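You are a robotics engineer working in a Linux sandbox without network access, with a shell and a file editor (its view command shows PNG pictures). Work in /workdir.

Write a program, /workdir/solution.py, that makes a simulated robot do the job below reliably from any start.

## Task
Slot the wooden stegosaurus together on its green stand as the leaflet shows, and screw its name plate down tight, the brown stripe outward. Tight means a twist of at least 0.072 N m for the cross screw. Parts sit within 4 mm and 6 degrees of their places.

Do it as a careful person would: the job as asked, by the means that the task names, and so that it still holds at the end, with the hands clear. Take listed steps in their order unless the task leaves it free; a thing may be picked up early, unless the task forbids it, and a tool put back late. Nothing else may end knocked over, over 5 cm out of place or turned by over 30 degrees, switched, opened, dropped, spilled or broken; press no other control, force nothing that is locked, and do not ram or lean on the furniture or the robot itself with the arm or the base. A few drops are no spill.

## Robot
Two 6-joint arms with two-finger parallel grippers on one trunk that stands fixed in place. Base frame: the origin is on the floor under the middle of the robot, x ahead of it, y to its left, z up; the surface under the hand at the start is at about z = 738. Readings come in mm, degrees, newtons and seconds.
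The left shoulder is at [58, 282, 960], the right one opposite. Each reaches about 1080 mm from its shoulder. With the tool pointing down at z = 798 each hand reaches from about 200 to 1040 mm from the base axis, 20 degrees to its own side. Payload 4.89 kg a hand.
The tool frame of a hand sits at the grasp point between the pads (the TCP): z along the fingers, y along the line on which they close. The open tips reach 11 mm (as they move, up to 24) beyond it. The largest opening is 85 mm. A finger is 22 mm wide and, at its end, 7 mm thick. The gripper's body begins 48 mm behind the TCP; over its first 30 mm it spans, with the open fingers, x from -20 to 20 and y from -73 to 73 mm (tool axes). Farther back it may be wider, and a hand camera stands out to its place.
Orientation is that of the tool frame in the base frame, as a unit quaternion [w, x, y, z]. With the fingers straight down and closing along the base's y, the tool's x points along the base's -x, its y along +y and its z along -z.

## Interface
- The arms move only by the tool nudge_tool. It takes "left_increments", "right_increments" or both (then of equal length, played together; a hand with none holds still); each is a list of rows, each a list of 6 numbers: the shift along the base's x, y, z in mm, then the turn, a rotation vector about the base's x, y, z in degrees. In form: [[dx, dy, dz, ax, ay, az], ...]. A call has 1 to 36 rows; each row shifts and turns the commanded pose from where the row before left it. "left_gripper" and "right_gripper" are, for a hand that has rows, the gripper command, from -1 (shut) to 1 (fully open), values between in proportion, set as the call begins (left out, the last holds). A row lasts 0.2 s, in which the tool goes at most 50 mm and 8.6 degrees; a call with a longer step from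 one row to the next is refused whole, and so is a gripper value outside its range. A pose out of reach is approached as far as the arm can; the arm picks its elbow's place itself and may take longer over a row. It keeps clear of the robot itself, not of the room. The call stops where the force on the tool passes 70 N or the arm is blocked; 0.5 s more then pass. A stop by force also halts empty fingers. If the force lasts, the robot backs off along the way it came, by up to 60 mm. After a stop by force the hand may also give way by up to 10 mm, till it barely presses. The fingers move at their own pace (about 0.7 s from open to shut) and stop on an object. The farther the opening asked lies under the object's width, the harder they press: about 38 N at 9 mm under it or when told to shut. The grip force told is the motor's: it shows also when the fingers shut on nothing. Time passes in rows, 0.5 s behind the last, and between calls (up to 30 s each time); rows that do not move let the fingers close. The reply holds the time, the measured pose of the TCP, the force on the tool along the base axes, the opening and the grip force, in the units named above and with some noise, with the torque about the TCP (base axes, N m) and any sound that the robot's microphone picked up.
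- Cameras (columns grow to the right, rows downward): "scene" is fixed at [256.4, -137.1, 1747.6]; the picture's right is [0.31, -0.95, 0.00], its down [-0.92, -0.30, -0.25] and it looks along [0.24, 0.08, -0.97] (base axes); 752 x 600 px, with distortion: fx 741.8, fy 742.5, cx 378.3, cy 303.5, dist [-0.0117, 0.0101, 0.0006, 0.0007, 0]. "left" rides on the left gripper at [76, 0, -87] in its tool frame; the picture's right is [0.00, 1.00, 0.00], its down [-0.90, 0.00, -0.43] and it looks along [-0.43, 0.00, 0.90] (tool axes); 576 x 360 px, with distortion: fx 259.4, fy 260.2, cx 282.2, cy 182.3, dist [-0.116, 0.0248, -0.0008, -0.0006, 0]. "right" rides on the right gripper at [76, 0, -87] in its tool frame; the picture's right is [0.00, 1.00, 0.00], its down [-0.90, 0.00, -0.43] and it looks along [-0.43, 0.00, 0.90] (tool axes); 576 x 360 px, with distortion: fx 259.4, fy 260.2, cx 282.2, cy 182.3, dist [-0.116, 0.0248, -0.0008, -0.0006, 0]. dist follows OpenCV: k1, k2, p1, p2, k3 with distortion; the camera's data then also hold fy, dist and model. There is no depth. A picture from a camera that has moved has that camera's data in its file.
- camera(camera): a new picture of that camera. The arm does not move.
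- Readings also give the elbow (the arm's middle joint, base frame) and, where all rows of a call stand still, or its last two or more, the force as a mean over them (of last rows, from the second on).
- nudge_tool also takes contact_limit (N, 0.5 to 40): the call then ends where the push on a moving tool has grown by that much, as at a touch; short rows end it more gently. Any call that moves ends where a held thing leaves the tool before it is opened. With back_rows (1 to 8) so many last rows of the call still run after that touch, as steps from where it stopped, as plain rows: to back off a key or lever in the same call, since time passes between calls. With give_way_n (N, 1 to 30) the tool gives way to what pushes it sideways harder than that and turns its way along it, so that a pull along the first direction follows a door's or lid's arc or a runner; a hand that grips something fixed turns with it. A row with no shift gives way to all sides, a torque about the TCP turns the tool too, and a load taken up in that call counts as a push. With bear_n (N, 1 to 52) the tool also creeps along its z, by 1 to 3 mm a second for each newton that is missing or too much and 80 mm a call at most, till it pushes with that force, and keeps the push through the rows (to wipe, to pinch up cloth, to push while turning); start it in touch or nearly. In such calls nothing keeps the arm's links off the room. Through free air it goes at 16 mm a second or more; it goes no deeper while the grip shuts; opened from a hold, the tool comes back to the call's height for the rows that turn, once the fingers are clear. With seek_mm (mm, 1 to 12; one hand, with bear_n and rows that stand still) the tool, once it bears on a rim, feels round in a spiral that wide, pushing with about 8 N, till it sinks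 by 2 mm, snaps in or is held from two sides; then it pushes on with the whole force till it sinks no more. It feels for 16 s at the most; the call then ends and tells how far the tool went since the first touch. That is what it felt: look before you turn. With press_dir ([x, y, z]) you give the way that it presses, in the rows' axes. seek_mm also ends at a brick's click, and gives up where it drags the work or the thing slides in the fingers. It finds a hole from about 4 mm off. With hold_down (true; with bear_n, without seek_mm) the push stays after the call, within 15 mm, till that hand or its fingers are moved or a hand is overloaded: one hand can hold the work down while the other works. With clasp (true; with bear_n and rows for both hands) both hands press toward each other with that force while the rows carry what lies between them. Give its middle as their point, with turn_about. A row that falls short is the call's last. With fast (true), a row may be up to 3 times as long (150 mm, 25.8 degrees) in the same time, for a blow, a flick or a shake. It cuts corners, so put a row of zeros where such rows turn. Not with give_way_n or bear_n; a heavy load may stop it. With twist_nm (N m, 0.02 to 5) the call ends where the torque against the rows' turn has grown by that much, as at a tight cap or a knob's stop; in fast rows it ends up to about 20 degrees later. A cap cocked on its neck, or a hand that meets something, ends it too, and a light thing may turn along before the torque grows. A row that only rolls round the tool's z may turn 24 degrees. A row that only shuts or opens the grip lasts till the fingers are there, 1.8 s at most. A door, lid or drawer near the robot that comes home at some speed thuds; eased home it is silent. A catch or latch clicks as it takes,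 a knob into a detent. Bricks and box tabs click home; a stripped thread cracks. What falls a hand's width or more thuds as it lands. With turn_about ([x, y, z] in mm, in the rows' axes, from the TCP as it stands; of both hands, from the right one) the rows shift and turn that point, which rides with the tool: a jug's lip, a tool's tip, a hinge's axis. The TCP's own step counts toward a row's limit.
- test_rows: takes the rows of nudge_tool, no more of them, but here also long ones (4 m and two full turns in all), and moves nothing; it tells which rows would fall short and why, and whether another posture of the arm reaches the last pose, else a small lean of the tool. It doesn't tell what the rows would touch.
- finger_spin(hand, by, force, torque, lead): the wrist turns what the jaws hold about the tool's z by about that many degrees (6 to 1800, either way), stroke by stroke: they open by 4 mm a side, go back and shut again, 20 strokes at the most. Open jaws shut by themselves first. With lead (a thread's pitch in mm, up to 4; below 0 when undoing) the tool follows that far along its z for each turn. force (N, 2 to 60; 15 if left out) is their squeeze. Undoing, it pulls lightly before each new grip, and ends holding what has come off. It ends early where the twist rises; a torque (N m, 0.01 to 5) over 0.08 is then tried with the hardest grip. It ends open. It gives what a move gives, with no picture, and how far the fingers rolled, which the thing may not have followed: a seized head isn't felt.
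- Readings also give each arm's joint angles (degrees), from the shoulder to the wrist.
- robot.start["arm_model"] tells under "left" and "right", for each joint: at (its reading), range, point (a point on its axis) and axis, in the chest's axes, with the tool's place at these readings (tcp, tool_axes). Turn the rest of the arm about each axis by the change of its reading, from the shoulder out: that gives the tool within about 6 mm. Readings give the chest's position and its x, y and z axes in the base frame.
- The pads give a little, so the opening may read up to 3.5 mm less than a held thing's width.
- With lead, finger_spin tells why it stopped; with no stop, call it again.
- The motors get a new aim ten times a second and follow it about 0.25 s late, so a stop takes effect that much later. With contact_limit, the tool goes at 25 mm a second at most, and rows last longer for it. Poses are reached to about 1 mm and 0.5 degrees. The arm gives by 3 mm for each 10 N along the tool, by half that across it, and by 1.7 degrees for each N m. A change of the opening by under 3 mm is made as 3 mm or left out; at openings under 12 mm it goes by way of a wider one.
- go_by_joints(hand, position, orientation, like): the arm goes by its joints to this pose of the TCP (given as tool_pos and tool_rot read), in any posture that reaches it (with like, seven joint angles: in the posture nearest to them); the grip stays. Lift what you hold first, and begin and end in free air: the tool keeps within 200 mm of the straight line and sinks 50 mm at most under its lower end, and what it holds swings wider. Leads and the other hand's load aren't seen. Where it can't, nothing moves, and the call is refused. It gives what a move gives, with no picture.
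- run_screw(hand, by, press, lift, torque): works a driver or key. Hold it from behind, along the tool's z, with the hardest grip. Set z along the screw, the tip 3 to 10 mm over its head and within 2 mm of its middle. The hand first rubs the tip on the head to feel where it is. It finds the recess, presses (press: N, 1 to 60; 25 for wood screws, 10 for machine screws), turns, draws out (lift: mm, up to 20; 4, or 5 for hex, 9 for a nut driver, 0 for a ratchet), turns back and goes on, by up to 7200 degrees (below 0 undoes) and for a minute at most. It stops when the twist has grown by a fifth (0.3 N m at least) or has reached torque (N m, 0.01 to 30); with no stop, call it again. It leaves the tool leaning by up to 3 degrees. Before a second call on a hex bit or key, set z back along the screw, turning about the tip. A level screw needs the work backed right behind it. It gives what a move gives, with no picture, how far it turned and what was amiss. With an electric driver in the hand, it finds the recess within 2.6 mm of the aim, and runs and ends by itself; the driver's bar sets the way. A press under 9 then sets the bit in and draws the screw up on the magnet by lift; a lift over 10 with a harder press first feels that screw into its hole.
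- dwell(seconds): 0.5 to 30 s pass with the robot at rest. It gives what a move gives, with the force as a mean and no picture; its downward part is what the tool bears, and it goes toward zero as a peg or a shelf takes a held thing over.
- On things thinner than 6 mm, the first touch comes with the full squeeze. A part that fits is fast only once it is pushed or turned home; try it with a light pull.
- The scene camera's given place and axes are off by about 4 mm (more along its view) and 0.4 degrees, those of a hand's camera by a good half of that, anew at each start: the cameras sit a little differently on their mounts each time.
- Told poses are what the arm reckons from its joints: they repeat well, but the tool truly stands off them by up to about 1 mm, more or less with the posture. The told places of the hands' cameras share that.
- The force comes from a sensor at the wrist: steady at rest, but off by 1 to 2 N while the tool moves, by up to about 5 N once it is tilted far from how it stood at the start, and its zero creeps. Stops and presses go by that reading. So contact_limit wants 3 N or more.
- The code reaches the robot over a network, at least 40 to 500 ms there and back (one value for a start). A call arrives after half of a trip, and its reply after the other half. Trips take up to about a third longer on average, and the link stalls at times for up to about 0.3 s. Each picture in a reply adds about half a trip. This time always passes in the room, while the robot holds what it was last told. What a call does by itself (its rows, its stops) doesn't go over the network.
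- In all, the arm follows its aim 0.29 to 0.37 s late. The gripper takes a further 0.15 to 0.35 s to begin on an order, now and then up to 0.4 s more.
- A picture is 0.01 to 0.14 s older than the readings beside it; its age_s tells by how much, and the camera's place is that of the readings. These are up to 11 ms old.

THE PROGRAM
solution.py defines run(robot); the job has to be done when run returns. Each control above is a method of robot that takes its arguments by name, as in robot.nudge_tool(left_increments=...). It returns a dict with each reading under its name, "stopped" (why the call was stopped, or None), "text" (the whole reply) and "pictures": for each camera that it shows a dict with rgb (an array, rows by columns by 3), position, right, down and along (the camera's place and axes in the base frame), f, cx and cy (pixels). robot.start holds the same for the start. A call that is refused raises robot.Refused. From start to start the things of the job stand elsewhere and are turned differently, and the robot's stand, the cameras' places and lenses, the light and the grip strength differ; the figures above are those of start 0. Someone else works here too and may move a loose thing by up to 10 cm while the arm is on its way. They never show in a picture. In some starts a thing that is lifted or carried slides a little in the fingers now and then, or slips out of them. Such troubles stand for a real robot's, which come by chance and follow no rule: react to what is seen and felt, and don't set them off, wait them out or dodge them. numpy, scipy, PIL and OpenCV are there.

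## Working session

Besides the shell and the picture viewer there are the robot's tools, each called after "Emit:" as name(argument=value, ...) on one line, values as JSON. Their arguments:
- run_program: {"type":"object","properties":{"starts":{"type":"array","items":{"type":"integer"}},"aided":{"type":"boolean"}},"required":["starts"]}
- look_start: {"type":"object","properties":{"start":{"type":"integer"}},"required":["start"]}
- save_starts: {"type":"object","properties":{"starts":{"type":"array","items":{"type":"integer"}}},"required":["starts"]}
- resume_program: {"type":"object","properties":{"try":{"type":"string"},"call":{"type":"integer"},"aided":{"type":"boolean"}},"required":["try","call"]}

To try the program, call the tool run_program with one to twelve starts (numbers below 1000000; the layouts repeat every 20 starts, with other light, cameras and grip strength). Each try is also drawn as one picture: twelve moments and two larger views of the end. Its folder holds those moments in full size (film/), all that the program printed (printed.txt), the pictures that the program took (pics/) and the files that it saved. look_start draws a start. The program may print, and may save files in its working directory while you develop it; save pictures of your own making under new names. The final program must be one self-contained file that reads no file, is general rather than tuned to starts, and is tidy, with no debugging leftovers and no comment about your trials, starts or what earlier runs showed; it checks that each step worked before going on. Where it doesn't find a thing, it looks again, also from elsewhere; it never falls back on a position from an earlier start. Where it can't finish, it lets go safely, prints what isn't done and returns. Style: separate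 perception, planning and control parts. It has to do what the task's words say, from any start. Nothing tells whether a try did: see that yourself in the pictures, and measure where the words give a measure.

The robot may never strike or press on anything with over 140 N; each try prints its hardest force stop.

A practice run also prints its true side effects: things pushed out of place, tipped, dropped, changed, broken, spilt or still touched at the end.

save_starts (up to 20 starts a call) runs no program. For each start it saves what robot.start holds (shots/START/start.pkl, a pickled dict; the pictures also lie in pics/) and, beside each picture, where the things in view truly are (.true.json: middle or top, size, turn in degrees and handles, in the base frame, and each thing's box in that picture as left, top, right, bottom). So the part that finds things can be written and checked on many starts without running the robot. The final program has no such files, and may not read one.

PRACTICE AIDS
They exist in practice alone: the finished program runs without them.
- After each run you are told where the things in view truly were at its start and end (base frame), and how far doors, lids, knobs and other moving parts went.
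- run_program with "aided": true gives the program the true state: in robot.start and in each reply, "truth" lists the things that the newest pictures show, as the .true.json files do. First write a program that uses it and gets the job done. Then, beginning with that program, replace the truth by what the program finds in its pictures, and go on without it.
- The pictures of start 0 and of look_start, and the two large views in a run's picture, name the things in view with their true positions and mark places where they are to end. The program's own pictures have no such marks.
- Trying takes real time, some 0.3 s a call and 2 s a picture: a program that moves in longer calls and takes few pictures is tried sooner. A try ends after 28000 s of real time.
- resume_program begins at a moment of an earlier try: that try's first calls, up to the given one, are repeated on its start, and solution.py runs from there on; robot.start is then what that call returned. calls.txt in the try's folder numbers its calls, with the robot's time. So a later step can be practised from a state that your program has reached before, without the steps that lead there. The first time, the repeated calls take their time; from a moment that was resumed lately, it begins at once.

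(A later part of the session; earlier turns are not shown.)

```bash
cd /workdir/w; cat src/35_search.py
```

```text
# ======================================================================================
# Perception: finding things
# ======================================================================================

# Evidence from which a thing is taken to be where it was fitted, and from which no other place is tried.
LIKELY, SURE = 0.24, 0.38


class Chart:
    """A square of the table's plan, onto whose levels the pictures are laid."""

    CELL, COARSE = 3.0, 6

    def __init__(self, pictures, middle, span):
        self.pictures, self.count = pictures, int(2 * span / self.CELL / self.COARSE) * self.COARSE
        self.corner = np.asarray(middle, float)[:2] - span
        self._layers, self._levels = {}, {}

    def _layer(self, z):
        """For each picture, the pixel that shows each cell of the level, and that pixel's weight."""
        if z not in self._layers:
            ticks = (np.arange(0, self.count, self.COARSE) + (self.COARSE - 1) / 2) * self.CELL
            x, y = np.meshgrid(ticks + self.corner[0], ticks + self.corner[1])
            self._layers[z] = [np.float32(p.project(np.dstack([x, y, np.full_like(x, z)]))) for p in self.pictures]
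        maps = [cv2.resize(coarse, (self.count, self.count)) for coarse in self._layers[z]]
        return [(pixels, sample(picture.open_view, pixels)) for picture, pixels in zip(self.pictures, maps)]

    def level(self, colour, z):
        """For each cell of the level, the share of the pictures that have the colour there."""
        z = 4 * round(z / 4)
        if (colour, z) not in self._levels:
            layer = self._layer(z)
            votes = sum(sample(p.tint(colour), pixels) * weight for p, (pixels, weight) in zip(self.pictures, layer))
            self._levels[colour, z] = votes / (sum(weight for _, weight in layer) + 0.7)
        return self._levels[colour, z]

    def fill(self, shape, pose):
        """The share of the shape at this pose that has its colour."""
        points = apply(pose, shape.faces[::max(1, len(shape.faces) // 40)])
        cells = np.clip(np.int32(np.round((points[:, :2] - self.corner) / self.CELL)), 0, self.count - 1)
        return np.mean([self.level(shape.colour, z)[row, column] for (column, row), z in zip(cells, points[:, 2])])

    def _match(self, colour, points, weights):
        total = np.zeros((self.count, self.count), np.float32)
        for (x, y, z), weight in zip(points, weights):
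            dx, dy = (int(np.clip(round(v / self.CELL), 1 - self.count, self.count - 1)) for v in (x, y))
            here = np.s_[max(-dy, 0):self.count - max(dy, 0), max(-dx, 0):self.count - max(dx, 0)]
            there = np.s_[max(dy, 0):self.count + min(dy, 0), max(dx, 0):self.count + min(dx, 0)]
            total[here] += np.float32(weight) * self.level(colour, z)[there]
        return total

    def guesses(self, shape, rest, count):
        """The poses, turned and shifted from the resting one, at which the shape best fills a patch of its colour."""
        random = np.random.default_rng(0)
        halo = shape.points + 7 * unit(shape.left + shape.right)
        halo = halo[cdist(halo, shape.cloud).min(1) > 6]
        inside = np.vstack([shape.faces, shape.points - unit(shape.left + shape.right)])
        if not shape.tinted.all():
            inside = shape.points[shape.tinted]
        lowest = apply(rest, shape.points)[:, 2].min()
        inside, halo = (random.permutation(p[p[:, 2] < lowest + 105])[:70] for p in (apply(rest, inside), apply(rest, halo)))
        weights = np.r_[np.full(len(inside), 1 / len(inside)), np.full(len(halo), -0.8 / len(halo))]
        peaks = []
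        for yaw in np.arange(0, 360, 6 if shape.radius > 60 else 15):
            score = self._match(shape.colour, apply(turn(z=yaw), np.vstack([inside, halo])), weights)
            for _ in range(count):
                _, best, _, cell = cv2.minMaxLoc(score)
                peaks.append((best, shift(*(self.corner + self.CELL * np.array(cell))) @ turn(z=yaw) @ rest))
                cv2.circle(score, cell, 6, -1, -1)
        chosen = []
        for score, pose in sorted(peaks, key=lambda peak: -peak[0])[:40 * count]:
            if len(chosen) < count and score > 0.05 and all(np.any(np.greater(gap(pose, p), (16, 28))) for p in chosen):
                chosen.append(pose)
        return chosen


def best_pictures(body, pictures, others, count):
    """The pictures that show the most of the body, and largest."""
    cloud = body.cloud[::max(1, len(body.shape.cloud) // 60)]
    others = [other for other in others if other is not body]
    worth = np.array([picture.shows(cloud, others).mean() / norm(picture.eye - body.middle) for picture in pictures])
    return [pictures[i] for i in np.argsort(-worth)[:count] if worth[i] > 0]


def evidence(body, pictures, others):
    """From 0 to about 0.7: how well the pictures bear out the body's edges and its colour."""
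    shape, score = body.shape, agreement(body, pictures, others)
    if not shape.colour or not score:
        return score
    points = apply(body.pose, shape.faces if shape.tinted.all() else shape.points[shape.tinted])
    tints = [sample(p.tint(shape.colour), p.project(points)[None])[0, p.shows(points, {body, *others})] for p in pictures]
    return score * float(ramp(np.concatenate(tints + [[0]]).mean(), 0.08, 0.4))


def likeliest(name, guesses, pictures, others, spread=(3, 3, 0.5, 0, 0, 4)):
    """The body that is fitted from the guess that the pictures bear out best, and how well they do."""
    best, most = None, 0.0
    for pose in guesses:
        body = Body(name, shape_of(name), pose)
        views = best_pictures(body, pictures, others, 5)
        level = inverse(pose) @ shift(*body.middle)
        Fit([body], views, [Freedom([body], spread, level)], others).search().refine()
        score = evidence(body, views, others)
        if score > most and not any(overlap(body, other) for other in others):
            best, most = body, score
    return best, most


def overlap(body, other):
    """Whether most of the body lies inside the other one."""
    if norm(body.middle - other.middle) > other.shape.radius:
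        return False
    points = apply(inverse(other.pose), body.cloud)
    return np.mean(np.min([block.distance(points) for block in other.shape.blocks], axis=0) < 1.5) > 0.8


def distinct(shape, poses):
    """The poses without those at which the shape fills much the same space as at an earlier one."""
    kept = []
    for pose in poses:
        cloud = apply(pose, shape.cloud[::7])
        if all(cdist(cloud, apply(other, shape.cloud)).min(1).max() > 7 for other in kept):
            kept.append(pose)
    return kept


def stripe_contrast(plate, pictures, others):
    """How much darker the plate is where its stripe should be than along its other long edge."""
    lines = [apply(plate.pose, [(x, y, PLATE_HEIGHT) for x in range(-44, 45, 4)]) for y in (-STRIPE_Y, STRIPE_Y)]
    ratios = [[0.0]]
    for picture in pictures:
        stripe, plain = (sample(picture.rgb, picture.project(line)[None])[0, :, 1] + 1 for line in lines)
        ratios.append(np.log(plain / stripe)[picture.shows(lines[0], others) & picture.shows(lines[1], others)])
    return float(np.median(np.concatenate(ratios)))


def right_way_round(plate, pictures, others):
    """The plate's pose with its stripe where the pictures show it; with none in sight it lies face down."""
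    contrast = stripe_contrast(plate, best_pictures(plate, pictures, others, 4), others)
    if abs(contrast) < 0.15:
        return plate.pose @ shift(z=PLATE_HEIGHT) @ turn(x=180)
    return plate.pose if contrast > 0 else plate.pose @ turn(z=180)


def green_patches(pictures, level):
    """The middles of the green patches that may be the stand, the likeliest first."""
    patches = []
    for picture in pictures:
        for outline in cv2.findContours(np.uint8(picture.tint("green") > 0.5), cv2.RETR_EXTERNAL, cv2.CHAIN_APPROX_NONE)[0]:
            plan = picture.on_level(outline[:, 0], level)
            share = cv2.contourArea(np.float32(plan[:, :2])) / (STAND_LENGTH * STAND_WIDTH)
            if len(outline) > 40 and 0.15 < share < 1.5 and 200 < plan[:, 0].mean() < 1100:
                patches.append((abs(share - 1), plan.mean(0)))
    return [middle for _, middle in sorted(patches, key=lambda patch: patch[0])]


def weighted_median(values, weights):
    order = np.argsort(values, axis=0)
    running = np.cumsum(np.take_along_axis(weights, order, 0), axis=0)
    middle = np.take_along_axis(order, np.argmax(running >= running[-1] / 2, axis=0)[None], 0)
    return np.take_along_axis(values, middle, 0)[0]


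def table_marks(pictures, points, bodies):
    """For a grid of points on the table: how rough, how unlike its surround, how coloured and how often seen each is."""
    layers, views = [], []
    for picture in pictures:
        rgb = cv2.GaussianBlur(picture.rgb, (0, 0), 0.6)
        grey = rgb.mean(2)
        window = 2 * int(np.clip(16 * picture.focal[0] / (picture.eye[2] - points[0, 0, 2]), 8, 40)) + 1
        ground = np.float32(cv2.medianBlur(np.uint8(np.clip(grey, 0, 255)), window))
        rough = np.sqrt(np.maximum(cv2.cornerMinEigenVal(np.log(grey + 20), window // 8 * 2 + 1), 0)) * window
        unlike = np.abs(grey - ground) / (ground + 1) * (ground > 35)
        coloured = np.ptp(cv2.GaussianBlur(rgb, (0, 0), 1), axis=2) / (rgb.max(2) + 15)
        view = picture.open_view.copy()
        for body in bodies:
            for block in body.shape.blocks:
                picture.blank(view, apply(body.pose, block.skin(8)))
        pixels = picture.project(points)
        layers.append(sample(np.dstack([rough, unlike, coloured]), pixels))
        views.append(sample(cv2.erode(view, np.ones((7, 7), np.uint8)), pixels) > 0.99)
    weights = np.float32([view / norm(points - picture.eye) ** 3 for view, picture in zip(views, pictures)])
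    return [weighted_median(values, weights) for values in np.moveaxis(np.array(layers), 3, 0)] + [np.float32(sum(views))]


def glints(pictures, middle, span, bodies, count, views=3):
    """The places of small, rough, colourless things on the bare table, the clearest first."""
    cell = 1.5
    ticks = np.arange(-span, span, cell)
    points = np.dstack([*np.meshgrid(ticks, ticks), np.zeros((len(ticks),) * 2)]) + middle
    rough, unlike, coloured, seen = table_marks(pictures, points, bodies)

    def around(plan, blur, radius=0, percentile=50):
        plan = cv2.GaussianBlur(plan, (0, 0), blur / cell)
        steps = {tuple(np.int32(np.round(heading(angle)[:2] * radius / cell))) for angle in range(0, 360, 20)}
        return np.percentile([np.roll(plan, step, (0, 1)) for step in steps], percentile, axis=0)

    score = np.maximum(np.minimum(around(rough, 2.5), 4.5) - around(rough * (seen > 0), 1.5, 17, 80), 0)
    score *= np.minimum(around(unlike, 3), 0.3) / (1 + 3 * around(unlike * (seen > 0), 1, 14, 80))
    score *= ramp(np.maximum(around(coloured, 2), around(coloured * (seen > 0), 1, 14, 80)), 0.2, 0.1)
    score *= cv2.erode(seen, cv2.getStructuringElement(cv2.MORPH_ELLIPSE, (13, 13))) >= views
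    places = []
    for _ in range(count):
        _, best, _, spot = cv2.minMaxLoc(score)
        places += [points[spot[1], spot[0]]] * (best > 0.15)
        glints.scores.append(best) #DEV
        cv2.circle(score, spot, 9, 0, -1)
    return places
glints.scores = [] #DEV


def lying_screw(place, yaw):
    """The pose of a screw that lies on the table with its middle at this place and its tip that way."""
    return shift(*place) @ turn(z=yaw) @ turn(y=-78) @ shift(z=-SCREW_LENGTH / 2)


def resting_poses(name, level, fallen):
    """The poses, but for place and yaw, in which a thing is set out on the table, or lies on a level after a fall."""
    if not fallen:
        heights = {"stand": STAND_HEIGHT, "backbone": REST_FLOOR, "screwdriver": DRIVER_FLOOR, "name plate": PLATE_SHELF}
        return [shift(z=level + heights.get(name, RACK_FLOOR * (name in RACKED)))]
    turns = {"backbone": [turn(x=90), turn(x=-90)], "head": [turn(x=angle) for angle in (0, 90, -90, 180)] + [turn(y=90)],
             "screwdriver": [turn(y=80)], "name plate": [turn()]}.get(name, [turn(y=90)])
    return [shift(z=level - apply(pose, shape_of(name).points)[:, 2].min()) @ pose for pose in turns]


def hints(name, bodies):
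    """Where a thing is likely to be, given the holders and the held things that are known."""
    def slots(count):
        return RACK_PITCH * (np.arange(count) - (count - 1) / 2)

    offsets = {}
    if name in RACKS:
        offsets = {part: [shift(x, 0, -RACK_FLOOR) for x in slots(RACKS[name])] for part in RACKED}
    elif name in RACKED:
        offsets = {rack: [shift(x, 0, RACK_FLOOR) for x in slots(count)] for rack, count in RACKS.items()}
    elif name == "backbone rest":
        offsets = {"backbone": [shift(z=-REST_FLOOR)]}
    elif name == "fittings stand":
        offsets = {"screwdriver": [turn(z=yaw) @ shift(-DRIVER_X, 0, -DRIVER_FLOOR) for yaw in range(0, 360, 8)]}
    elif name == "name plate":
        offsets = {"fittings stand": [shift(PLATE_X, 0, PLATE_SHELF) @ turn(z=yaw) for yaw in (0, 180)]}
    return [bodies[other].pose @ offset for other in offsets if other in bodies for offset in offsets[other]]


def find(name, chart, world, fallen=False):
    """The body of that name, if the chart's pictures show it."""
    shape, others = shape_of(name), world.besides(world.bodies.get(name))
    guesses = sorted(hints(name, world.bodies), key=lambda pose: -chart.fill(shape, pose))
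    best, most = likeliest(name, distinct(shape, guesses[:16])[:4], chart.pictures, others)
    levels = [(world.table, False)] + [(world.table, True), (world.table + STAND_HEIGHT, True)] * fallen
    for level, lying in levels:
        for rest in resting_poses(name, level, lying):
            if most < SURE:
                spread = (3, 3, 4, 7, 7, 5) if lying else (3, 3, 0.5, 0, 0, 4)
                body, score = likeliest(name, distinct(shape, chart.guesses(shape, rest, 8))[:5], chart.pictures, others, spread)
                best, most = (body, score) if score > most else (best, most)
    note("find", name, most, best and best.pose) #DEV
    if most < LIKELY:
        return None
    if name == "name plate":
        best.pose = right_way_round(best, chart.pictures, others)
    return best


def find_stand(picture, near, table):
    """The stand in a picture from a camera that isn't calibrated yet, over a table of uncertain height."""
    guesses = Chart([picture], near, 300).guesses(SHAPES["stand"], shift(z=table + STAND_HEIGHT), 4)
    stand, _ = likeliest("stand", guesses, [picture], [], (4, 4, 12, 0, 0, 3))
    if stand:
        stand, score = likeliest("stand", [stand.pose, stand.pose @ turn(z=180)], [picture], [], (3, 3, 6, 0, 0, 2))
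        note("stand", score, stand.pose) #DEV
        if score > LIKELY:
            return stand
    return None


def calibrate(stand, pictures):
    """Fits the stand and the mount of the camera that took the pictures; gives the mount's correction, or None."""
    fit = Fit([stand], pictures, [Freedom([stand], (3, 3, 6, 0, 0, 2)), Freedom(pictures, (2, 2, 3, 0.3, 0.3, 0.3), separately=True)])
    fit.search().refine((4, 3, 2, 1.5, 1))
    turned = Body("stand", stand.shape, stand.pose @ turn(z=180))
    if agreement(turned, pictures) > agreement(stand, pictures):
        stand.pose = turned.pose
    fit.refine((1, 0.8, 0.8))
    note("calibrated", stand.pose, inverse(pictures[0].told) @ pictures[0].pose, np.array([agreement(stand, [p]) for p in pictures])) #DEV
    if min(agreement(stand, [picture]) for picture in pictures) < LIKELY:
        return None
    return inverse(pictures[0].told) @ pictures[0].pose


def sight_in(hand, own, watching, group, world, loose=()):
    """Fits what the hand holds, and the group of bodies that it is bound for, as the hand's own camera has them.

    Gives the evidence for the load and for the group's first body.
    """
    load, others, pictures = hand.load, world.besides(), own + watching
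    pads = inverse(hand.hold) @ shift(z=finger_reach(hand.opening) - 6)
    for scale in (1, 2.5):
        Fit(group[:1], pictures, [Freedom(group, scale * np.array([2, 2, 0.3, 0, 0, 1]))], others).search().refine((1.5,))
        if evidence(group[0], pictures, others) > SURE:
            break
    freedoms = [Freedom(group, (1.5, 1.5, 1, 0.2, 0.2, 0.7))] + [Freedom([p], (1, 1, 1, 0.3, 0.3, 0.3)) for p in watching]
    Fit(group[:1], pictures, freedoms, others).refine((2, 1.2))
    trials = []
    for scale in (0.5, 1.5, 4):
        load.pose = hand.pose @ hand.hold
        slide = Freedom([load], scale * np.array([2, 0, 2, 0, 4, 0]), pads)
        Fit([load], pictures, [slide], others).search().search().refine()
        trials.append((evidence(load, pictures, others) - 0.015 * scale, load.pose))
        if trials[-1][0] > SURE:
            break
    load.pose = max(trials, key=lambda trial: trial[0])[1]
    freedoms += [Freedom([load], (1, 0.3, 1, 0.5, 2, 0.5), pads)] + [Freedom([body], (0.4, 0.4, 0.5, 0.7, 0.7, 0.5)) for body in loose]
    Fit([load, group[0], *loose], pictures, freedoms, others).refine((1.2, 0.8, 0.7))
    note("sighted", load.name, inverse(pads) @ inverse(hand.hold) @ inverse(hand.pose) @ load.pose @ pads, np.array([t[0] for t in trials]), np.array([evidence(b, [p], others) for b in (load, group[0]) for p in pictures])) #DEV
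    hand.hold = inverse(hand.pose) @ load.pose
    return evidence(load, pictures, others), evidence(group[0], pictures, others)
```

```bash
cd /workdir/w; cat src/45_chain.py src/46_room.py src/47_plan.py src/50_control.py
```

```text
# ======================================================================================
# Planning: reach, free space, viewpoints and grips
# ======================================================================================
class Chain:
    """The joints of one arm, kept in the posture that it starts in."""

    def __init__(self, model, chest):
        self.used = [i for i, axis in enumerate(model["axis"]) if norm(axis) > 0.5]
        self.rest = np.array(model["at"], float)[self.used]
        self.limits = np.array(model["range"], float)[self.used] + [5, -5]
        self.limits[2, 1], self.limits[4] = 152, (18, 162)
        self.points = apply(chest, np.array(model["point"])[self.used])
        self.axes = unit(np.array(model["axis"])[self.used]) @ chest[:3, :3].T
        self.rest_tool = chest @ frame(model["tcp"], model["tool_axes"][2], model["tool_axes"][1])

    def forward(self, joints):
        """The tool's pose, and a point on and the direction of each joint's axis."""
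        motion, points, axes = np.eye(4), [], []
        for point, axis, angle in zip(self.points, self.axes, joints - self.rest):
            points.append(apply(motion, point))
            axes.append(motion[:3, :3] @ axis)
            step = turn(*axis * angle)
            step[:3, 3] = point - step[:3, :3] @ point
            motion = motion @ step
        return motion @ self.rest_tool, np.array(points), np.array(axes)

    def solve(self, pose, strict=True):
        """Joint angles for a tool pose, or None where the arm can't take it."""
        joints = self.rest.copy()
        for _ in range(40):
            tool, points, axes = self.forward(joints)
            miss = np.r_[(pose[:3, 3] - tool[:3, 3]) / 300, np.cross(tool[:3, 2], pose[:3, 2])]
            if norm(miss) < 1e-4:
                break
            swing = axes[:5] - np.outer(axes[:5] @ tool[:3, 2], tool[:3, 2])
            slope = np.c_[np.cross(axes[:5], tool[:3, 3] - points[:5]) / 300, swing].T
            step = np.linalg.solve(slope.T @ slope + 1e-4 * np.eye(5), slope.T @ miss)
            joints[:5] += np.degrees(step) * min(1.0, 0.5 / np.abs(step).max())
        roll = np.arctan2(np.cross(tool[:3, 0], pose[:3, 0]) @ axes[5], tool[:3, 0] @ pose[:3, 0])
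        joints[5] = (joints[5] + np.degrees(roll) + 180) % 360 - 180
        within = np.all(joints >= self.limits[:, 0]) and np.all(joints <= self.limits[:, 1])
        return joints if not strict or (within and norm(miss) < 1e-3) else None

    def way(self, start, end, step, swing):
        """Poses on the straight line from start to end, rolling the way round that the wrist can."""
        distance, angle = gap(start, end)
        first, last = self.solve(start, False), self.solve(end, False)
        if angle < 25 and abs(first[5] - last[5]) < 120:
            count = int(max(1, np.ceil(distance / step), np.ceil(angle / swing)))
            return [blend(start, end, (i + 1) / count) for i in range(count)]
        errors = [inverse(self.forward(joints)[0]) @ pose for joints, pose in ((first, start), (last, end))]
        count = int(max(np.ceil(distance / step), np.ceil(angle / swing), 1))
        while True:
            poses = []
            for share in np.linspace(0, 1, count + 1):
                pose = self.forward(first + share * (last - first))[0] @ blend(*errors, share)
                pose[:3, 3] = start[:3, 3] + share * (end[:3, 3] - start[:3, 3])
                poses.append(pose)
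            widest = max(gap(a, b)[1] for a, b in zip(poses, poses[1:]))
            if widest <= swing:
                return poses[1:]
            count = int(np.ceil(count * widest / swing))



class Hand:
    """The state of an arm: its gripper, its camera, its load with that one's pose in the tool frame, and where it is bound."""

    LINK_RADIUS = 58.0

    def __init__(self, side, start):
        self.side, self.outward = side, 1 if side == "left" else -1
        chest = frame(start["chest position"], start["chest axes"][2], start["chest axes"][1])
        self.chain = Chain(start["arm_model"][side], chest)
        self.load = self.hold = self.bound = None
        self.read(start)
        self.lens = start["pictures"][side]
        self.mount, self.correction = inverse(self.pose) @ camera_pose(self.lens), np.eye(4)

    def read(self, reply):
        self.pose = shift(*reply[f"{self.side}_tool_pos"])
        self.pose[:3, :3] = Rotation.from_quat(np.roll(reply[f"{self.side}_tool_rot"], -1)).as_matrix()
        self.width = float(reply[f"{self.side}_width"])
        self.opening = float(np.clip(round(self.width), 0, FULL_OPENING))
        self.force = np.array(reply[f"{self.side}_contact_force"], float)
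        self.torque = np.array(reply[f"{self.side}_torque"], float)
        if self.load:
            self.load.pose = self.pose @ self.hold

    def links(self, joints):
        """Points along the middle of the forearm and the wrist."""
        corners = self.chain.forward(joints)[1][2:]
        return np.vstack([np.linspace(a, b, int(norm(b - a) / 40) + 2) for a, b in zip(corners, corners[1:])])

    def balls(self, pose):
        """The arm as an obstacle: rows of x, y, z and radius."""
        links = self.links(self.chain.solve(pose, strict=False))
        return np.vstack([as_balls(apply(pose, hand_skin(self.opening)), 8), as_balls(links, self.LINK_RADIUS + 15)])

    def screens(self, other, pose=None):
        """The blocks of both hands that may stand in the view of this one's camera."""
        pose = self.pose if pose is None else pose
        own = [(block.moved(pose), 0.4 if i < 2 else 2.0) for i, block in enumerate(hand_blocks(self.opening)[:-3])]
        return own + [(block.moved(other.pose), 0.8 if i < 2 else 2.5) for i, block in enumerate(hand_blocks(other.opening))]


def as_balls(points, radius):
    return np.c_[points, np.full(len(points), radius)]


class World:
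    """All that is known: the height of the table, the bodies by name, and the two hands."""

    def __init__(self, hands):
        self.hands, self.table, self.bodies = hands, USUAL_TABLE, {}

    def other(self, hand):
        return self.hands[hand is self.hands[0]]

    def besides(self, *bodies):
        return [body for body in self.bodies.values() if body not in bodies]


class Room:
    """The free space of one hand: among the bodies and, unless it is taken to be alone, the other arm."""

    MARGIN = 14.0

    def __init__(self, world, hand, without=(), alone=False):
        self.world, self.hand = world, hand
        bodies = world.besides(hand.load, *without)
        balls = [as_balls(body.cloud, 12 if body.name == "leaflet" else 0) for body in bodies]
        other = world.other(hand)
        balls += [other.balls(pose) for pose in (other.pose, other.bound) if pose is not None and not alone]
        self.balls = np.vstack(balls + [np.zeros((1, 4))])

    def clearance(self, pose, opening=None, loaded=True):
        """The least distance from the arm and its load to anything else; far below zero out of reach."""
        hand = self.hand
        joints = hand.chain.solve(pose)
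        if joints is None:
            return -1000.0
        opening = hand.opening if opening is None else opening
        links = hand.links(joints)
        least = min(apply(pose, hand_skin(opening))[:, 2].min(), links[:, 2].min() - hand.LINK_RADIUS) - self.world.table
        high = self.balls[self.balls[:, 2] + self.balls[:, 3] > links[:, 2].min() - 2 * hand.LINK_RADIUS]
        if len(high):
            least = min(least, (cdist(links, high[:, :3]) - high[:, 3]).min() - hand.LINK_RADIUS)
        points = apply(inverse(pose), self.balls[:, :3])
        blocks = hand_blocks(opening) + ([hand.load.shape.box.moved(hand.hold)] if hand.load and loaded else [])
        for block in blocks:
            near = norm(points - block.middle) - self.balls[:, 3] < block.radius + 2 * self.MARGIN
            if near.any():
                least = min(least, (block.distance(points[near]) - self.balls[near, 3]).min())
        return float(min(least, 2 * self.MARGIN))

    def is_free(self, start, end, margin):
        return all(self.clearance(pose) >= margin for pose in self.hand.chain.way(start, end, 22, 12))

    def _above(self, pose, height):
        """The pose at that height, drawn in or pushed out as far as the arm's reach demands."""
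        inward = unit((self.hand.chain.points[0] - pose[:3, 3]) * (1, 1, 0))
        for distance in (0, 15, 30, -30, 60, -60, 100, 150):
            higher = shift(*(distance * inward + (height - pose[2, 3]) * UP)) @ pose
            if self.hand.chain.solve(higher) is not None:
                return higher
        return pose

    def route(self, goal):
        """The corners of a free way to the goal, as low as may be, or None."""
        start = self.hand.pose
        leave, arrive = (min(self.clearance(pose) - 1.5, self.MARGIN / 2) for pose in (start, goal))
        if arrive < -3:
            return None
        short = gap(start, goal)[0] < 60
        if self.is_free(start, goal, min(leave, arrive) if short else self.MARGIN):
            return [goal]
        lowest = max(start[2, 3], goal[2, 3])
        for height in np.arange(lowest, max(lowest + 1, self.world.table + 430), 30):
            up, over = self._above(start, height), self._above(goal, height)
            if self.is_free(up, over, self.MARGIN) and self.is_free(start, up, leave) and self.is_free(over, goal, arrive):
                return [up, over, goal]
        return None

    def _outlooks(self, target, eye, yaws):
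        """Tool poses that have the target in view from this eye, each with a cost."""
        mount = self.hand.mount
        for yaw, across, down in itertools.product(yaws, (0, -0.45, 0.45), (-0.15, -0.38)):
            upright = pointing_down([0, 0, 0], yaw)
            ray, wanted = (upright @ mount)[:3, :3] @ unit([across, down, 1]), unit(target - eye)
            lean = angle_between(ray, wanted)
            if lean < 50:
                pose = turn(*unit(np.cross(ray, wanted)) * lean) @ upright
                pose = shift(*(eye - (pose @ mount)[:3, 3])) @ pose
                yield lean / 30 + 1.5 * abs(across) - down + gap(pose, self.hand.pose)[1] / 120, pose

    def viewpoint(self, points, stations, subject=None, share=0.7, yaws=range(-180, 180, 30)):
        """A free pose from which the hand's camera sees that share of the points, else the most, else None.

        A station is the camera's bearing, elevation and distance from the points; earlier ones are preferred.
        """
        target, hand = (points.min(0) + points.max(0)) / 2, self.hand
        options = []
        for rank, (azimuth, elevation, distance) in enumerate(stations):
            eye = target + distance * (np.cos(np.radians(elevation)) * heading(azimuth) + np.sin(np.radians(elevation)) * UP)
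            outlooks = sorted(self._outlooks(target, eye, yaws), key=lambda option: option[0])[:14]
            options += [(cost + 0.4 * rank, pose) for cost, pose in outlooks]
        best, most = None, 0.0
        for _, pose in sorted(options, key=lambda option: option[0]):
            if self.clearance(pose) < self.MARGIN + 2:
                continue
            camera = Camera(hand.lens, pose @ hand.mount, hand.screens(self.world.other(hand), pose))
            seen = camera.shows(points, self.world.besides(subject)).mean()
            if seen > most + 0.05 and self.route(pose):
                best, most = pose, seen
                if seen >= share:
                    break
        return best


class Grip:
    """A way to hold a part: the tool's pose in the part's frame. A low one has the tips on what the part lies on."""

    def __init__(self, tool, width, cost=0.0, low=False):
        self.tool, self.width, self.cost, self.low = tool, width, cost, low
        self.opening = float(round(width + 13))


def pinches(spot, approach, closing, width, cost=0.0, rolls=(0,), beyond=8.0, low=False):
    """Grips whose tips reach so far beyond a spot, rolled about it, with the camera on either side."""
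    closing, grips = np.array(closing, float), []
    for roll, side in itertools.product(sorted({*rolls, *np.negative(rolls)}), (1, -1)):
        way = turn(*closing * roll)[:3, :3] @ approach
        tool = frame(spot + way * (beyond - finger_reach(width)), way, side * closing)
        grips.append(Grip(tool, width, cost + abs(roll) / 15, low))
    return grips


@functools.cache
def grips_of(name):
    x, y, _ = np.eye(3)
    shape, rolls, grips = shape_of(name), (0, 12, 24, 36, 46), []
    top = shape.box.high[2]
    if name == "backbone":
        for along in (14, -16, 46, -46, 80):
            spot = (along, 0, np.interp(along, list(BACK_LINE), list(BACK_LINE.values())) - 15)
            grips += pinches(spot, -UP, y, BOARD, abs(along - 14) / 25, rolls)
        for side, (along, height, width) in itertools.product((y, -y), ((16, 56.6, 45.5), (60, 53, 41))):
            grips += pinches((along, 0, height), side, UP, width, 2 + along / 50, beyond=1.8, low=True)
    elif name in RACKED:
        if name == "tail spikes":
            spots = [(0, side * across, height) for across, height in ((16, 33), (19, 38), (21, 41)) for side in (1, -1)]
        else:
            spots = [(0, 0, top - depth) for depth in ((14,) if name.endswith("legs") else (13, 10, 7))]
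        for spot in spots:
            grips += pinches(spot, -UP, x, BOARD, (spot[2] - spots[0][2]) / 6, rolls)
        width = 2 * shape.points[shape.points[:, 2] < 9, 1].max()
        for side in (x, -x):
            grips += pinches((0, 0, 4), side, y, width, 2, beyond=1.8, low=True)
    elif name == "head":
        for way in (-UP, UP, x, -x):
            grips += pinches((4, 0, 13), way, y, 22, 0, rolls[:4])
        for way in (-UP, y, -y):
            grips += pinches((0, 0, 8), way, x, 46, 3, rolls[:3], beyond=4)
    elif name == "name plate":
        for way, along in itertools.product((-UP, UP), (0, 30, -30)):
            grips += pinches((along, 0, PLATE_HEIGHT / 2), way, y, 22, abs(along) / 10, beyond=1.2)
            grips += pinches((along, 0, PLATE_HEIGHT / 2) - 6.5 * way, way, y, 22, 3 + abs(along) / 10, (45,), beyond=0)
    elif name == "screwdriver":
        for closing, width in ((x, 32.5), (y, 34.3)):
            grips += pinches((0, 0, 70), -UP, closing, width)
            for way in (np.cross(closing, UP), np.cross(UP, closing)):
                grips += pinches((0, 0, 44), way, closing, 26.5, 3, beyond=7)
    else:
        lying = inverse(lying_screw([0, 0, 0], 0))
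        grips += pinches(apply(lying, (10.5, 0, 0)), -lying[:3, 2], y, 4.0, beyond=2.5, low=True)
        grips += pinches((0, 0, SCREW_LENGTH - 2), -UP, x, SCREW_HEAD, 0, (0, 8, 16), beyond=2.5)
    return sorted(grips, key=lambda grip: grip.cost)


class Seat:
    """Where a part belongs: on which body and at what pose on it.

    The part meets its fit depth above that pose, and has to come straight down from rise above it.
    """

    def __init__(self, base, pose, depth, rise, turns=(0, 180)):
        self.base, self.depth, self.rise = base, depth, rise
        self.poses = [pose @ turn(z=yaw) for yaw in turns]

    def goals(self, world):
        return [world.bodies[self.base].pose @ pose for pose in self.poses]


def rib_seat(name, along):
    shape = SHAPES[name]
    notch_end = shape.points[np.abs(shape.points[:, 1]) < 2, 2].min()
    return Seat("backbone", shift(along, 0, BACK_LINE[along] - NOTCH_DEPTH - notch_end), NOTCH_DEPTH, notch_end + 26)


ANY_WAY = range(0, 360, 45)
SEATS = {
    "name plate": Seat("stand", shift(0, HOLE_Y), 0, 18, (0,)),
    "screw 1": Seat("stand", shift(-HOLE_X, HOLE_Y, -3), 7, 24, ANY_WAY),
    "screw 2": Seat("stand", shift(HOLE_X, HOLE_Y, -3), 7, 24, ANY_WAY),
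    "screwdriver": Seat("fittings stand", shift(DRIVER_X, 0, DRIVER_FLOOR), DRIVER_RIM - DRIVER_FLOOR, 48, ANY_WAY),
    "short legs": Seat("stand", shift(-SLOT_X, SLOT_Y, -SLOT_DEPTH), SLOT_DEPTH, SLOT_DEPTH + 16),
    "tall legs": Seat("stand", shift(SLOT_X, SLOT_Y, -SLOT_DEPTH), SLOT_DEPTH, SLOT_DEPTH + 16),
    "backbone": Seat("stand", shift(0, SLOT_Y, 44.3 - SLOT_DEPTH), NOTCH_DEPTH, 40, (0,)),
    "red rib": rib_seat("red rib", -32),
    "orange rib": rib_seat("orange rib", 0),
    "yellow rib": rib_seat("yellow rib", 32),
    "blue rib": rib_seat("blue rib", 96),
    "tail spikes": rib_seat("tail spikes", 128),
    "head": Seat("backbone", shift(NECK_X - SOCKET_X, 0, NECK_TOP - SOCKET_DEPTH), SOCKET_DEPTH, SOCKET_DEPTH + 16, (0,)),
}


def access_cost(room, grip, pose, rise):
    """What it costs to have the open hand at a grip on a part at this pose, and to go straight up from there."""
    tool = pose @ grip.tool
    if tool[2, 2] > -0.66 or (grip.low and tool[2, 2] > -0.9):
        return np.inf
    corners = apply(tool, [(side * FINGER_WIDTH / 2, 0, finger_reach(grip.width)) for side in (1, -1)])
    if corners[:, 2].min() < room.world.table - 1.5:
        return np.inf
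    least = np.inf
    for height in (2, rise / 3, rise):
        least = min(least, room.clearance(raised(tool, height), grip.opening, loaded=False))
        if least < 0.8:
            return np.inf
    joints = room.hand.chain.solve(raised(tool, rise))
    return 0.4 * max(0.0, 6 - least) + abs(joints[5]) / 200 + ramp(joints[2], 70, 0) + ramp(abs(joints[5]), 140, 170)


class Stage:
    """One hand's share in carrying a part: with this grip, it takes the part to that pose."""

    def __init__(self, hand, grip, pose):
        self.hand, self.grip, self.pose = hand, grip, pose


class Carry:
    """Plans how a part gets from where it is to one of some goals: in one hand, or from hand to hand."""

    LIFT, STAND_OFF = 40.0, 40.0

    def __init__(self, world, part, goals, rise):
        self.world, self.part, self.goals, self.rise = world, part, goals, rise
        self.rooms = {hand: Room(world, hand, without=[part], alone=True) for hand in world.hands}
        self.options = [(hand, grip) for grip in grips_of(part.name) for hand in world.hands]
        held = [(hand, Grip(inverse(hand.hold), hand.width)) for hand in world.hands if hand.load is part]
        self.firsts = held or self.options
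        self.taking, self.putting = functools.cache(self._taking), functools.cache(self._putting)

    def _taking(self, hand, grip):
        return 0.0 if hand.load is self.part else access_cost(self.rooms[hand], grip, self.part.pose, self.LIFT)

    def _putting(self, hand, grip):
        costs = [access_cost(self.rooms[hand], grip, goal, self.rise) for goal in self.goals]
        return min(costs), self.goals[int(np.argmin(costs))]

    def direct(self):
        best, least = None, np.inf
        for hand, grip in self.firsts:
            if grip.cost < least and grip.cost + self.taking(hand, grip) < least:
                cost, goal = self.putting(hand, grip)
                cost += grip.cost + self.taking(hand, grip)
                best, least = ([Stage(hand, grip, goal)], cost) if cost < least else (best, least)
        return best

    def passed_on(self):
        takers = [option for option in self.firsts if self.taking(*option) < np.inf]
        pairs = [(a[1].cost + b[1].cost + self.taking(*a) + self.putting(*b)[0], *a, *b)
                 for a in takers for b in self.options if a[0] is not b[0] and self.putting(*b)[0] < np.inf]
        for _, giver, first, taker, second in sorted(pairs, key=lambda pair: pair[0])[:60]:
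            meeting = self._meeting(giver, first, taker, second) if self._fit_together(first, second) else None
            if meeting is not None:
                return [Stage(giver, first, meeting), Stage(taker, second, self.putting(taker, second)[1])]
        return None

    @staticmethod
    def _fit_together(first, second):
        """Whether both hands can be on the part at once."""
        if not 60 < angle_between(first.tool[:3, 2], second.tool[:3, 2]) < 140:
            return False
        skin = np.vstack([block.skin(5) for block in hand_blocks(first.opening)])
        points = apply(inverse(second.tool) @ first.tool, skin)
        return all(block.distance(points).min() > 1.5 for block in hand_blocks(second.opening))

    def _meeting(self, giver, first, taker, second):
        """A pose of the part, low over the table if it may be, at which both hands lean in to it from their sides."""
        a, b = first.tool[:3, 2], second.tool[:3, 2]
        in_part = frame((first.tool[:3, 3] + second.tool[:3, 3]) / 2, a + b, giver.outward * (b - a))
        x, y, _ = self.world.bodies["stand"].middle
        for back, height, share, pitch in itertools.product((0, 100, 220), (130, 190, 260), (0.7, 0), (0, 25)):
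            pose = pointing_down([max(x - back, 430), share * y, self.world.table + height], 0, pitch) @ inverse(in_part)
            tools = {giver: pose @ first.tool, taker: pose @ second.tool}
            if all(self.rooms[hand].clearance(tools[hand] @ shift(z=-off), grip.opening, loaded=False) > Room.MARGIN + 6
                   for hand, grip in ((giver, first), (taker, second)) for off in (0, self.STAND_OFF)):
                links = [hand.links(hand.chain.solve(tool)) for hand, tool in tools.items()]
                cloud = apply(pose, self.part.shape.cloud[::5])
                free = min(cdist(cloud, self.rooms[giver].balls[:, :3]).min(), cloud[:, 2].min() - self.world.table)
                if cdist(*links).min() > 2 * Hand.LINK_RADIUS + 40 and free > 35:
                    return pose
        return None


# ======================================================================================
# Control: moving the arms
# ======================================================================================

class Trouble(Exception):
    """A step didn't work out."""


class Arm(Hand):
    """A hand that can be moved."""

    def __init__(self, side, robot):
        super().__init__(side, robot.start)
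        self.robot = robot

    def call(self, control, **arguments):
        try:
            reply = getattr(self.robot, control)(**arguments)
        except self.robot.Refused as refusal:
            raise Trouble(f"{control} was refused: {refusal}") from refusal
        self.read(reply)
        return reply

    def play(self, rows, opening=None, **options):
        """Plays rows of increments, and tells why they were stopped, or None."""
        if opening is not None:
            options[f"{self.side}_gripper"] = float(np.clip(2 * opening / FULL_OPENING - 1, -1, 1))
        rows = np.array(rows, float).tolist()
        for first in range(0, len(rows), 36):
            stopped = self.call("nudge_tool", **{f"{self.side}_increments": rows[first:first + 36]}, **options)["stopped"]
            if stopped:
                return stopped
        return None

    def follow(self, corners, step=42.0, **options):
        """Goes through these poses on straight lines, and tells why it was stopped, or None."""
        poses = [self.pose]
        for corner in corners:
            if len(poses) == 1 or max(gap(poses[-1], corner)) > 0.01:
                poses += self.chain.way(poses[-1], corner, step, 8.0)
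        rows = [np.r_[b[:3, 3] - a[:3, 3], rotation_between(a, b)] for a, b in zip(poses, poses[1:])]
        return self.play(rows + [np.zeros(6)] * (len(rows) > 1), **options)

    def move(self, *corners, **options):
        """Goes through free air."""
        stopped = self.follow(corners, **options)
        distance, angle = gap(self.pose, corners[-1])
        if stopped or distance > 8 or angle > 4:
            raise Trouble(f"the {self.side} arm didn't get there ({stopped or 'it fell short'})")

    def set_fingers(self, opening):
        self.play([np.zeros(6)], opening)


class Rig:
    """Both arms in their world."""

    def __init__(self, robot):
        self.robot = robot
        self.arms = [Arm("left", robot), Arm("right", robot)]
        self.world = World(self.arms)

    def picture(self, arm):
        data = self.robot.camera(camera=arm.side)["pictures"][arm.side]
        return Picture(data, arm.correction, arm.screens(self.world.other(arm)))

    def park(self, arm):
        """Takes the arm out of the other one's way."""
        goal = pointing_down([430, arm.outward * 480, self.world.table + 340])
        if gap(arm.pose, goal)[0] > 20:
            route = Room(self.world, arm).route(goal)
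            if not route:
                raise Trouble(f"the {arm.side} arm has no way out")
            arm.move(*route)

    def travel(self, arm, goal, **options):
        """Takes the arm to a pose by a free way; the other arm makes room if it has to."""
        route = Room(self.world, arm).route(goal)
        if not route:
            self.park(self.world.other(arm))
            route = Room(self.world, arm).route(goal)
        if not route:
            raise Trouble(f"the {arm.side} arm has no free way")
        arm.move(*route, **options)

    def look(self, arm, points, stations, **options):
        """A list with a picture of the points from one of the stations; empty where none can be had."""
        goal = Room(self.world, arm).viewpoint(np.atleast_2d(points), stations, **options)
        if goal is None:
            return []
        self.travel(arm, goal)
        return [self.picture(arm)]
```

```bash
cd /workdir/w; cat x_survey.py u.py lib.py t8.py t3.py t4.py opt.py; ls ..; ls ../runs 2>/dev/null | tail -30
```

```text
def run(robot):
    rig = Rig(robot); w = rig.world
    t = [t for t in robot.start['truth'] if t['name'] == 'dinosaur stand'][0]
    c = np.array([*t['centre'][:2], w.table]); ahead = t['yaw'] % 180 - 90
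    for arm in rig.arms:
        arm.move(raised(arm.pose, max(0, w.table + 340 - arm.pose[2, 3])))
    for arm in rig.arms:
        rig.park(w.other(arm)); o = arm.outward
        _TAG[0] = 'over'
        rig.look(arm, c + [0, 0, 16], [(180, 80, 440), (180, 70, 450)])
        _TAG[0] = 'cal'
        for yaw, el in ((-160, 88), (-90, 65), (90, 65), (45, 88), (0, 65)):
            p = rig.look(arm, c + [0, 0, 16], [(o * yaw + 180, el, 250), (180, 80, 250), (180, 65, 250)], yaws=[o * yaw]); note(arm.side, yaw, len(p), arm.pose)
        _TAG[0] = 'survey'
        for v, u, el in ((-100, 90, 80), (-70, 290, 70), (110, 290, 65), (140, 90, 65)):
            p = rig.look(arm, c + v * heading(ahead) + o * u * heading(ahead + 90), [(ahead + 180, el, 300), (ahead + 180, 88, 300), (180, 60, 330)], yaws=[ahead, ahead + 30, ahead - 30]); note(arm.side, u, v, len(p), arm.pose)
import numpy as np, cv2, json, glob, pickle
def load(path):
    path=path.replace('.png','').replace('.json','')
    d=json.load(open(path+'.json')); d['rgb']=cv2.imread(path+'.png')[:,:,::-1].copy()
    for k in('position','right','down','along','dist'): d[k]=np.array(d[k],float)
    return d
def proj(c,P):
    P=np.asarray(P,float)-c['position']; x=P@c['right'];y=P@c['down'];z=P@c['along']; x=x/z;y=y/z
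    k1,k2,p1,p2,k3=c['dist']; r=x*x+y*y; g=1+k1*r+k2*r*r+k3*r**3
    return np.stack([c['f']*(x*g+2*p1*x*y+p2*(r+2*x*x))+c['cx'],c['fy']*(y*g+p1*(r+2*y*y)+2*p2*x*y)+c['cy']],-1)
def rect(c,o,u,v,ur,vr,res):
    a=np.arange(ur[0],ur[1],res);b=np.arange(vr[1],vr[0],-res)
    P=np.array(o,float)+a[None,:,None]*np.array(u,float)+b[:,None,None]*np.array(v,float)
    q=proj(c,P).astype(np.float32)
    return cv2.remap(c['rgb'],q[...,0],q[...,1],cv2.INTER_CUBIC)
def save(n,im): cv2.imwrite('/workdir/w/'+n+'.png',np.clip(im,0,255).astype(np.uint8)[:,:,::-1] if im.ndim==3 else im)
def grid(ims,n):
    h=max(i.shape[0] for i in ims);w=max(i.shape[1] for i in ims)
    ims=[np.pad(i if i.ndim==3 else np.dstack([i]*3),((0,h-i.shape[0]),(0,w-i.shape[1]),(0,0))) for i in ims]
    ims+= [ims[0]*0]*(-len(ims)%n)
    return np.vstack([np.hstack(ims[i:i+n]) for i in range(0,len(ims),n)])
def pics(run,cam='*'): return sorted(glob.glob(f'/workdir/runs/{run}*/pics/*_{cam}.png'))
def rectg(c,o,u,v,ur,vr,res,step=10,gain=1):
    im=np.clip(rect(c,o,u,v,ur,vr,res).astype(float)*gain,0,255).astype(np.uint8); ov=im.copy()
    for a in np.arange(np.ceil(ur[0]/step)*step,ur[1],step):
        x=int(round((a-ur[0])/res)); cv2.line(ov,(x,0),(x,im.shape[0]),(0,255,255),1)
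    for b in np.arange(np.ceil(vr[0]/step)*step,vr[1],step):
        y=int(round((vr[1]-b)/res)); cv2.line(ov,(0,y),(im.shape[1],y),(0,255,255),1)
    im=cv2.addWeighted(im,.78,ov,.22,0)
    for a in np.arange(np.ceil(ur[0]/step)*step,ur[1],step):
        cv2.putText(im,'%d'%a,(int((a-ur[0])/res)-8,10),0,.33,(255,255,0),1)
    for b in np.arange(np.ceil(vr[0]/step)*step,vr[1],step):
        cv2.putText(im,'%d'%b,(0,int((vr[1]-b)/res)+3),0,.33,(255,255,0),1)
    return im
def ax(d): return np.array([np.cos(np.radians(d)),np.sin(np.radians(d)),0])
def log(run): return pickle.load(open(glob.glob(f'/workdir/runs/{run}*/log.pkl')[0],'rb'))
def tool(l,h):
    from scipy.spatial.transform import Rotation as R
    q=l['st'][h+'_tool_rot'];T=np.eye(4);T[:3,:3]=R.from_quat([*q[1:],q[0]]).as_matrix();T[:3,3]=l['st'][h+'_tool_pos'];return T
def log(run):
    L=pickle.load(open(sorted(glob.glob(f'/workdir/runs/{run}/log.pkl')or glob.glob(f'/workdir/runs/{run}*/log.pkl'))[0],'rb'))
    for l in L:
        if np.ndim(l['pic']['rgb'])<3: l['pic']['rgb']=cv2.imdecode(l['pic']['rgb'],1)
    return L
def sheet(L,idx,n=5,k=.66):
    ims=[]
    for i in idx:
        im=cv2.resize(np.array(L[i]['pic']['rgb']),None,fx=k,fy=k,interpolation=cv2.INTER_AREA if k<1 else cv2.INTER_CUBIC);cv2.putText(im,str(i),(4,16),0,.55,(255,255,0),2);ims.append(im)
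    save('a',grid(ims,n))
import glob as _g
from u import *
for _f in sorted(_g.glob('/workdir/w/src/*.py')): exec(compile(open(_f).read(),_f,'exec'))
np.set_printoptions(precision=2,suppress=True,linewidth=170)
def mkpic(l,corr=None):
    sc=[];corr=corr or l.get('corr')
    for h in('left','right'):
        T=tool(l,h);B=hand_blocks(float(np.clip(round(l['st'][h+'_width']),0,85)))
        if h==l['h']:B=B[:-3]
        sc+=[(b.moved(T),(.4 if i<2 else 2) if h==l['h'] else (.8 if i<2 else 2.5)) for i,b in enumerate(B)]
    p=Picture(l['pic'],corr[l['h']] if corr else np.eye(4),sc);p.h=l['h'];return p
NAMES={'dinosaur stand':'stand','short leg frame':'short legs','tall leg frame':'tall legs','tail spike piece':'tail spikes','dinosaur backbone':'backbone','dinosaur head':'head','stubby screwdriver':'screwdriver','stegosaurus leaflet':'leaflet','cross screw':'screw'}
def true_bodies(L):
    B={}
    for l in L:
        for t in l['truth'] or []:
            n=NAMES.get(t['name'],t['name']);y=t['yaw']
            if n=='slotted stand': n='long rack' if t['size'][1]>150 else 'short rack';y+=90
            if n not in SHAPES: continue
            s=SHAPES[n];T=shift(*t['centre'])@turn(z=y)@shift(*-s.middle)
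            if n=='screwdriver': T=shift(*-4*heading(y)-UP)@T@turn(z=15)
            if n=='screw':
                T=shift(*t['centre'])@turn(z=y);n='screw 1' if 'screw 1' not in B or gap(B['screw 1'].pose,T)[0]<5 else 'screw 2'
            B[n]=Body(n,s,T)
    return B
def note(*a): pass
S14=['014_start%d'%s for s in(21,23,24,28,29,31,33,35,37,38)]
def overlay(p,bodies,others=(),k=3,pad=12,maxw=760):
    tr=traces_of(bodies,[p],{*bodies,*others},3)
    if not tr: return np.zeros((10,10,3),np.uint8)
    px=np.vstack([t.pixels for t in tr]);lo=np.maximum(px.min(0)-pad,0).astype(int);hi=np.minimum(px.max(0)+pad,p.size).astype(int)
    k=min(k,maxw/max(hi-lo))
    im=cv2.resize(np.clip(p.rgb,0,255).astype(np.uint8)[lo[1]:hi[1],lo[0]:hi[0]],None,fx=k,fy=k,interpolation=cv2.INTER_CUBIC)
    for t in tr:
        o,m=t.nearest(1.)
        for q,oo,mm in zip(t.pixels,o,m):
            c=(0,255,0) if abs(oo)<.5 and mm>.25 else (255,255,0) if abs(oo)<1 and mm>.25 else (255,0,255)
            x,y=np.round((q-lo+.5)*k-.5).astype(int); im[max(y,0):y+2,max(x,0):x+2]=c
    return im
def pp(T): return '[%.2f %.2f %.2f | %.2f %.2f %.2f]'%(*T[:3,3],*Rotation.from_matrix(T[:3,:3]).as_euler('xyz',degrees=True))
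from lib import *
import time,sys
C=pickle.load(open('c14.pkl','rb'))
for r in S14[int(sys.argv[1])::2]:
    L=log(r);B=true_bodies(L);P=[mkpic(l,C[r]) for l in L];t=time.time();w=World([]);w.table=B['stand'].pose[2,3]-16;w.bodies['stand']=B['stand']
    ch=Chart(P,B['stand'].middle,480);o=r[-2:]
    for n in ("leaflet","backbone","backbone rest",*RACKED[:5],*RACKS,*RACKED[5:],"screwdriver","fittings stand","name plate","head"):
        b=find(n,ch,w)
        if not b: o+=' NO '+n;continue
        w.bodies[n]=b
        if n not in B: continue
        d,a=gap(b.pose,B[n].pose)
        if 'rib' in n or 'legs' in n or 'rack' in n or 'tail' in n or 'driver' in n: a=min(a,180-a)
        if d>3 or a>3: o+=' %s !%d,%d'%(n,d,a)
    print(o,'%.0fs'%(time.time()-t),flush=True)
from lib import *
import time
R={}
for r in S14:
    L=log(r);B=true_bodies(L);P=[mkpic(l) for l in L];b=B['stand'];t=time.time();C={};o=''
    for h in('left','right'):
        Q=[p for p,l in zip(P,L) if l['h']==h and l['tag'] in('cal','over')];c=Body('s',b.shape,b.pose.copy())
        Fit([c],Q,[Freedom([c],[3,3,3,0,0,2]),Freedom(Q,[2,2,2,.3,.3,.3],separately=True)]).refine((4,3,2,1.5,1,1,.8))
        C[h]=inverse(Q[0].told)@Q[0].pose; o+=' '+pp(C[h])+' %.2f'%agreement(c,Q)
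        if h=='left':c0=c
    print(r[-2:],o,pp(inverse(c0.pose)@c.pose),'%.1f'%(time.time()-t))
    R[r]=C
pickle.dump(R,open('c14.pkl','wb'))
from lib import *
import sys
C=pickle.load(open('c14.pkl','rb'));ims=[]
r='014_start'+sys.argv[1];L=log(r);B=true_bodies(L);P=[mkpic(l,C[r]) for l in L]
for n in sys.argv[2].split(','):
    b=B[n];oth=[x for x in B.values() if 'screw ' not in x.name]
    Q=sorted(P,key=lambda p:-p.shows(b.cloud).mean()/norm(p.eye-b.middle))[:6];T=b.pose.copy()
    Fit([b],Q,[Freedom([b],[2,2,1,0,0,2])],oth).refine((2,1.5,1,.8));print(n,pp(inverse(T)@b.pose),'%.2f'%agreement(b,Q,oth))
    ims+=[overlay(p,[b],oth,k=6,maxw=480) for p in (Q[0],Q[2],Q[4])]
save('a',grid(ims,3))
from lib import *
def dataset(n,runs=S14[:6],k=5):
    C=pickle.load(open('c14.pkl','rb'));D=[]
    for r in runs:
        L=log(r);B=true_bodies(L);b=B[n];oth=[x for x in B.values() if 'screw ' not in x.name and x is not b]
        for h in('left','right'):
            P=[mkpic(l,C[r]) for l in L if l['h']==h]
            Q=[p for p in sorted(P,key=lambda p:-p.shows(b.cloud,oth).mean()/norm(p.eye-b.middle))[:k] if p.shows(b.cloud,oth).mean()>.4]
            if len(Q)>=3: D.append((Body(n,b.shape,b.pose.copy()),Q,oth))
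    return D
def score(D,shape):
    s=[]
    for b,Q,oth in D:
        b.shape=shape; s.append(agreement(b,Q,oth))
    return np.mean(s)
def optimise(D,make,p,spread=[1,1,.3,0,0,1],rounds=(1,.5,.3),keys=None):
    for st in rounds:
        sh=make(p)
        for b,Q,oth in D: b.shape=sh;Fit([b],Q,[Freedom([b],spread)],oth).refine((1.5,1,.8))
        for k in keys or list(p):
            d=np.array([-2,-1,0,1,2])*st;s=np.array([score(D,make({**p,k:p[k]+x})) for x in d]);i=s.argmax()
            x=d[i]+(st*.5*(s[i+1]-s[i-1])/max(2*s[i]-s[i-1]-s[i+1],1e-9) if 0<i<4 else 0)
            p[k]=round(float(p[k]+x),2)
        print('%.3f'%score(D,make(p)),p,flush=True)
    return p
pics
runs
shots
solution.py
start0
w
002_start3
003_start6
004_start6
005_start6
006_start6
007_start6
008_start6
009_start6
010_start6
011_start6
012_start6
013_start8
013_start9
014_start21
014_start23
014_start24
014_start28
014_start29
014_start31
014_start33
014_start35
014_start37
014_start38
```

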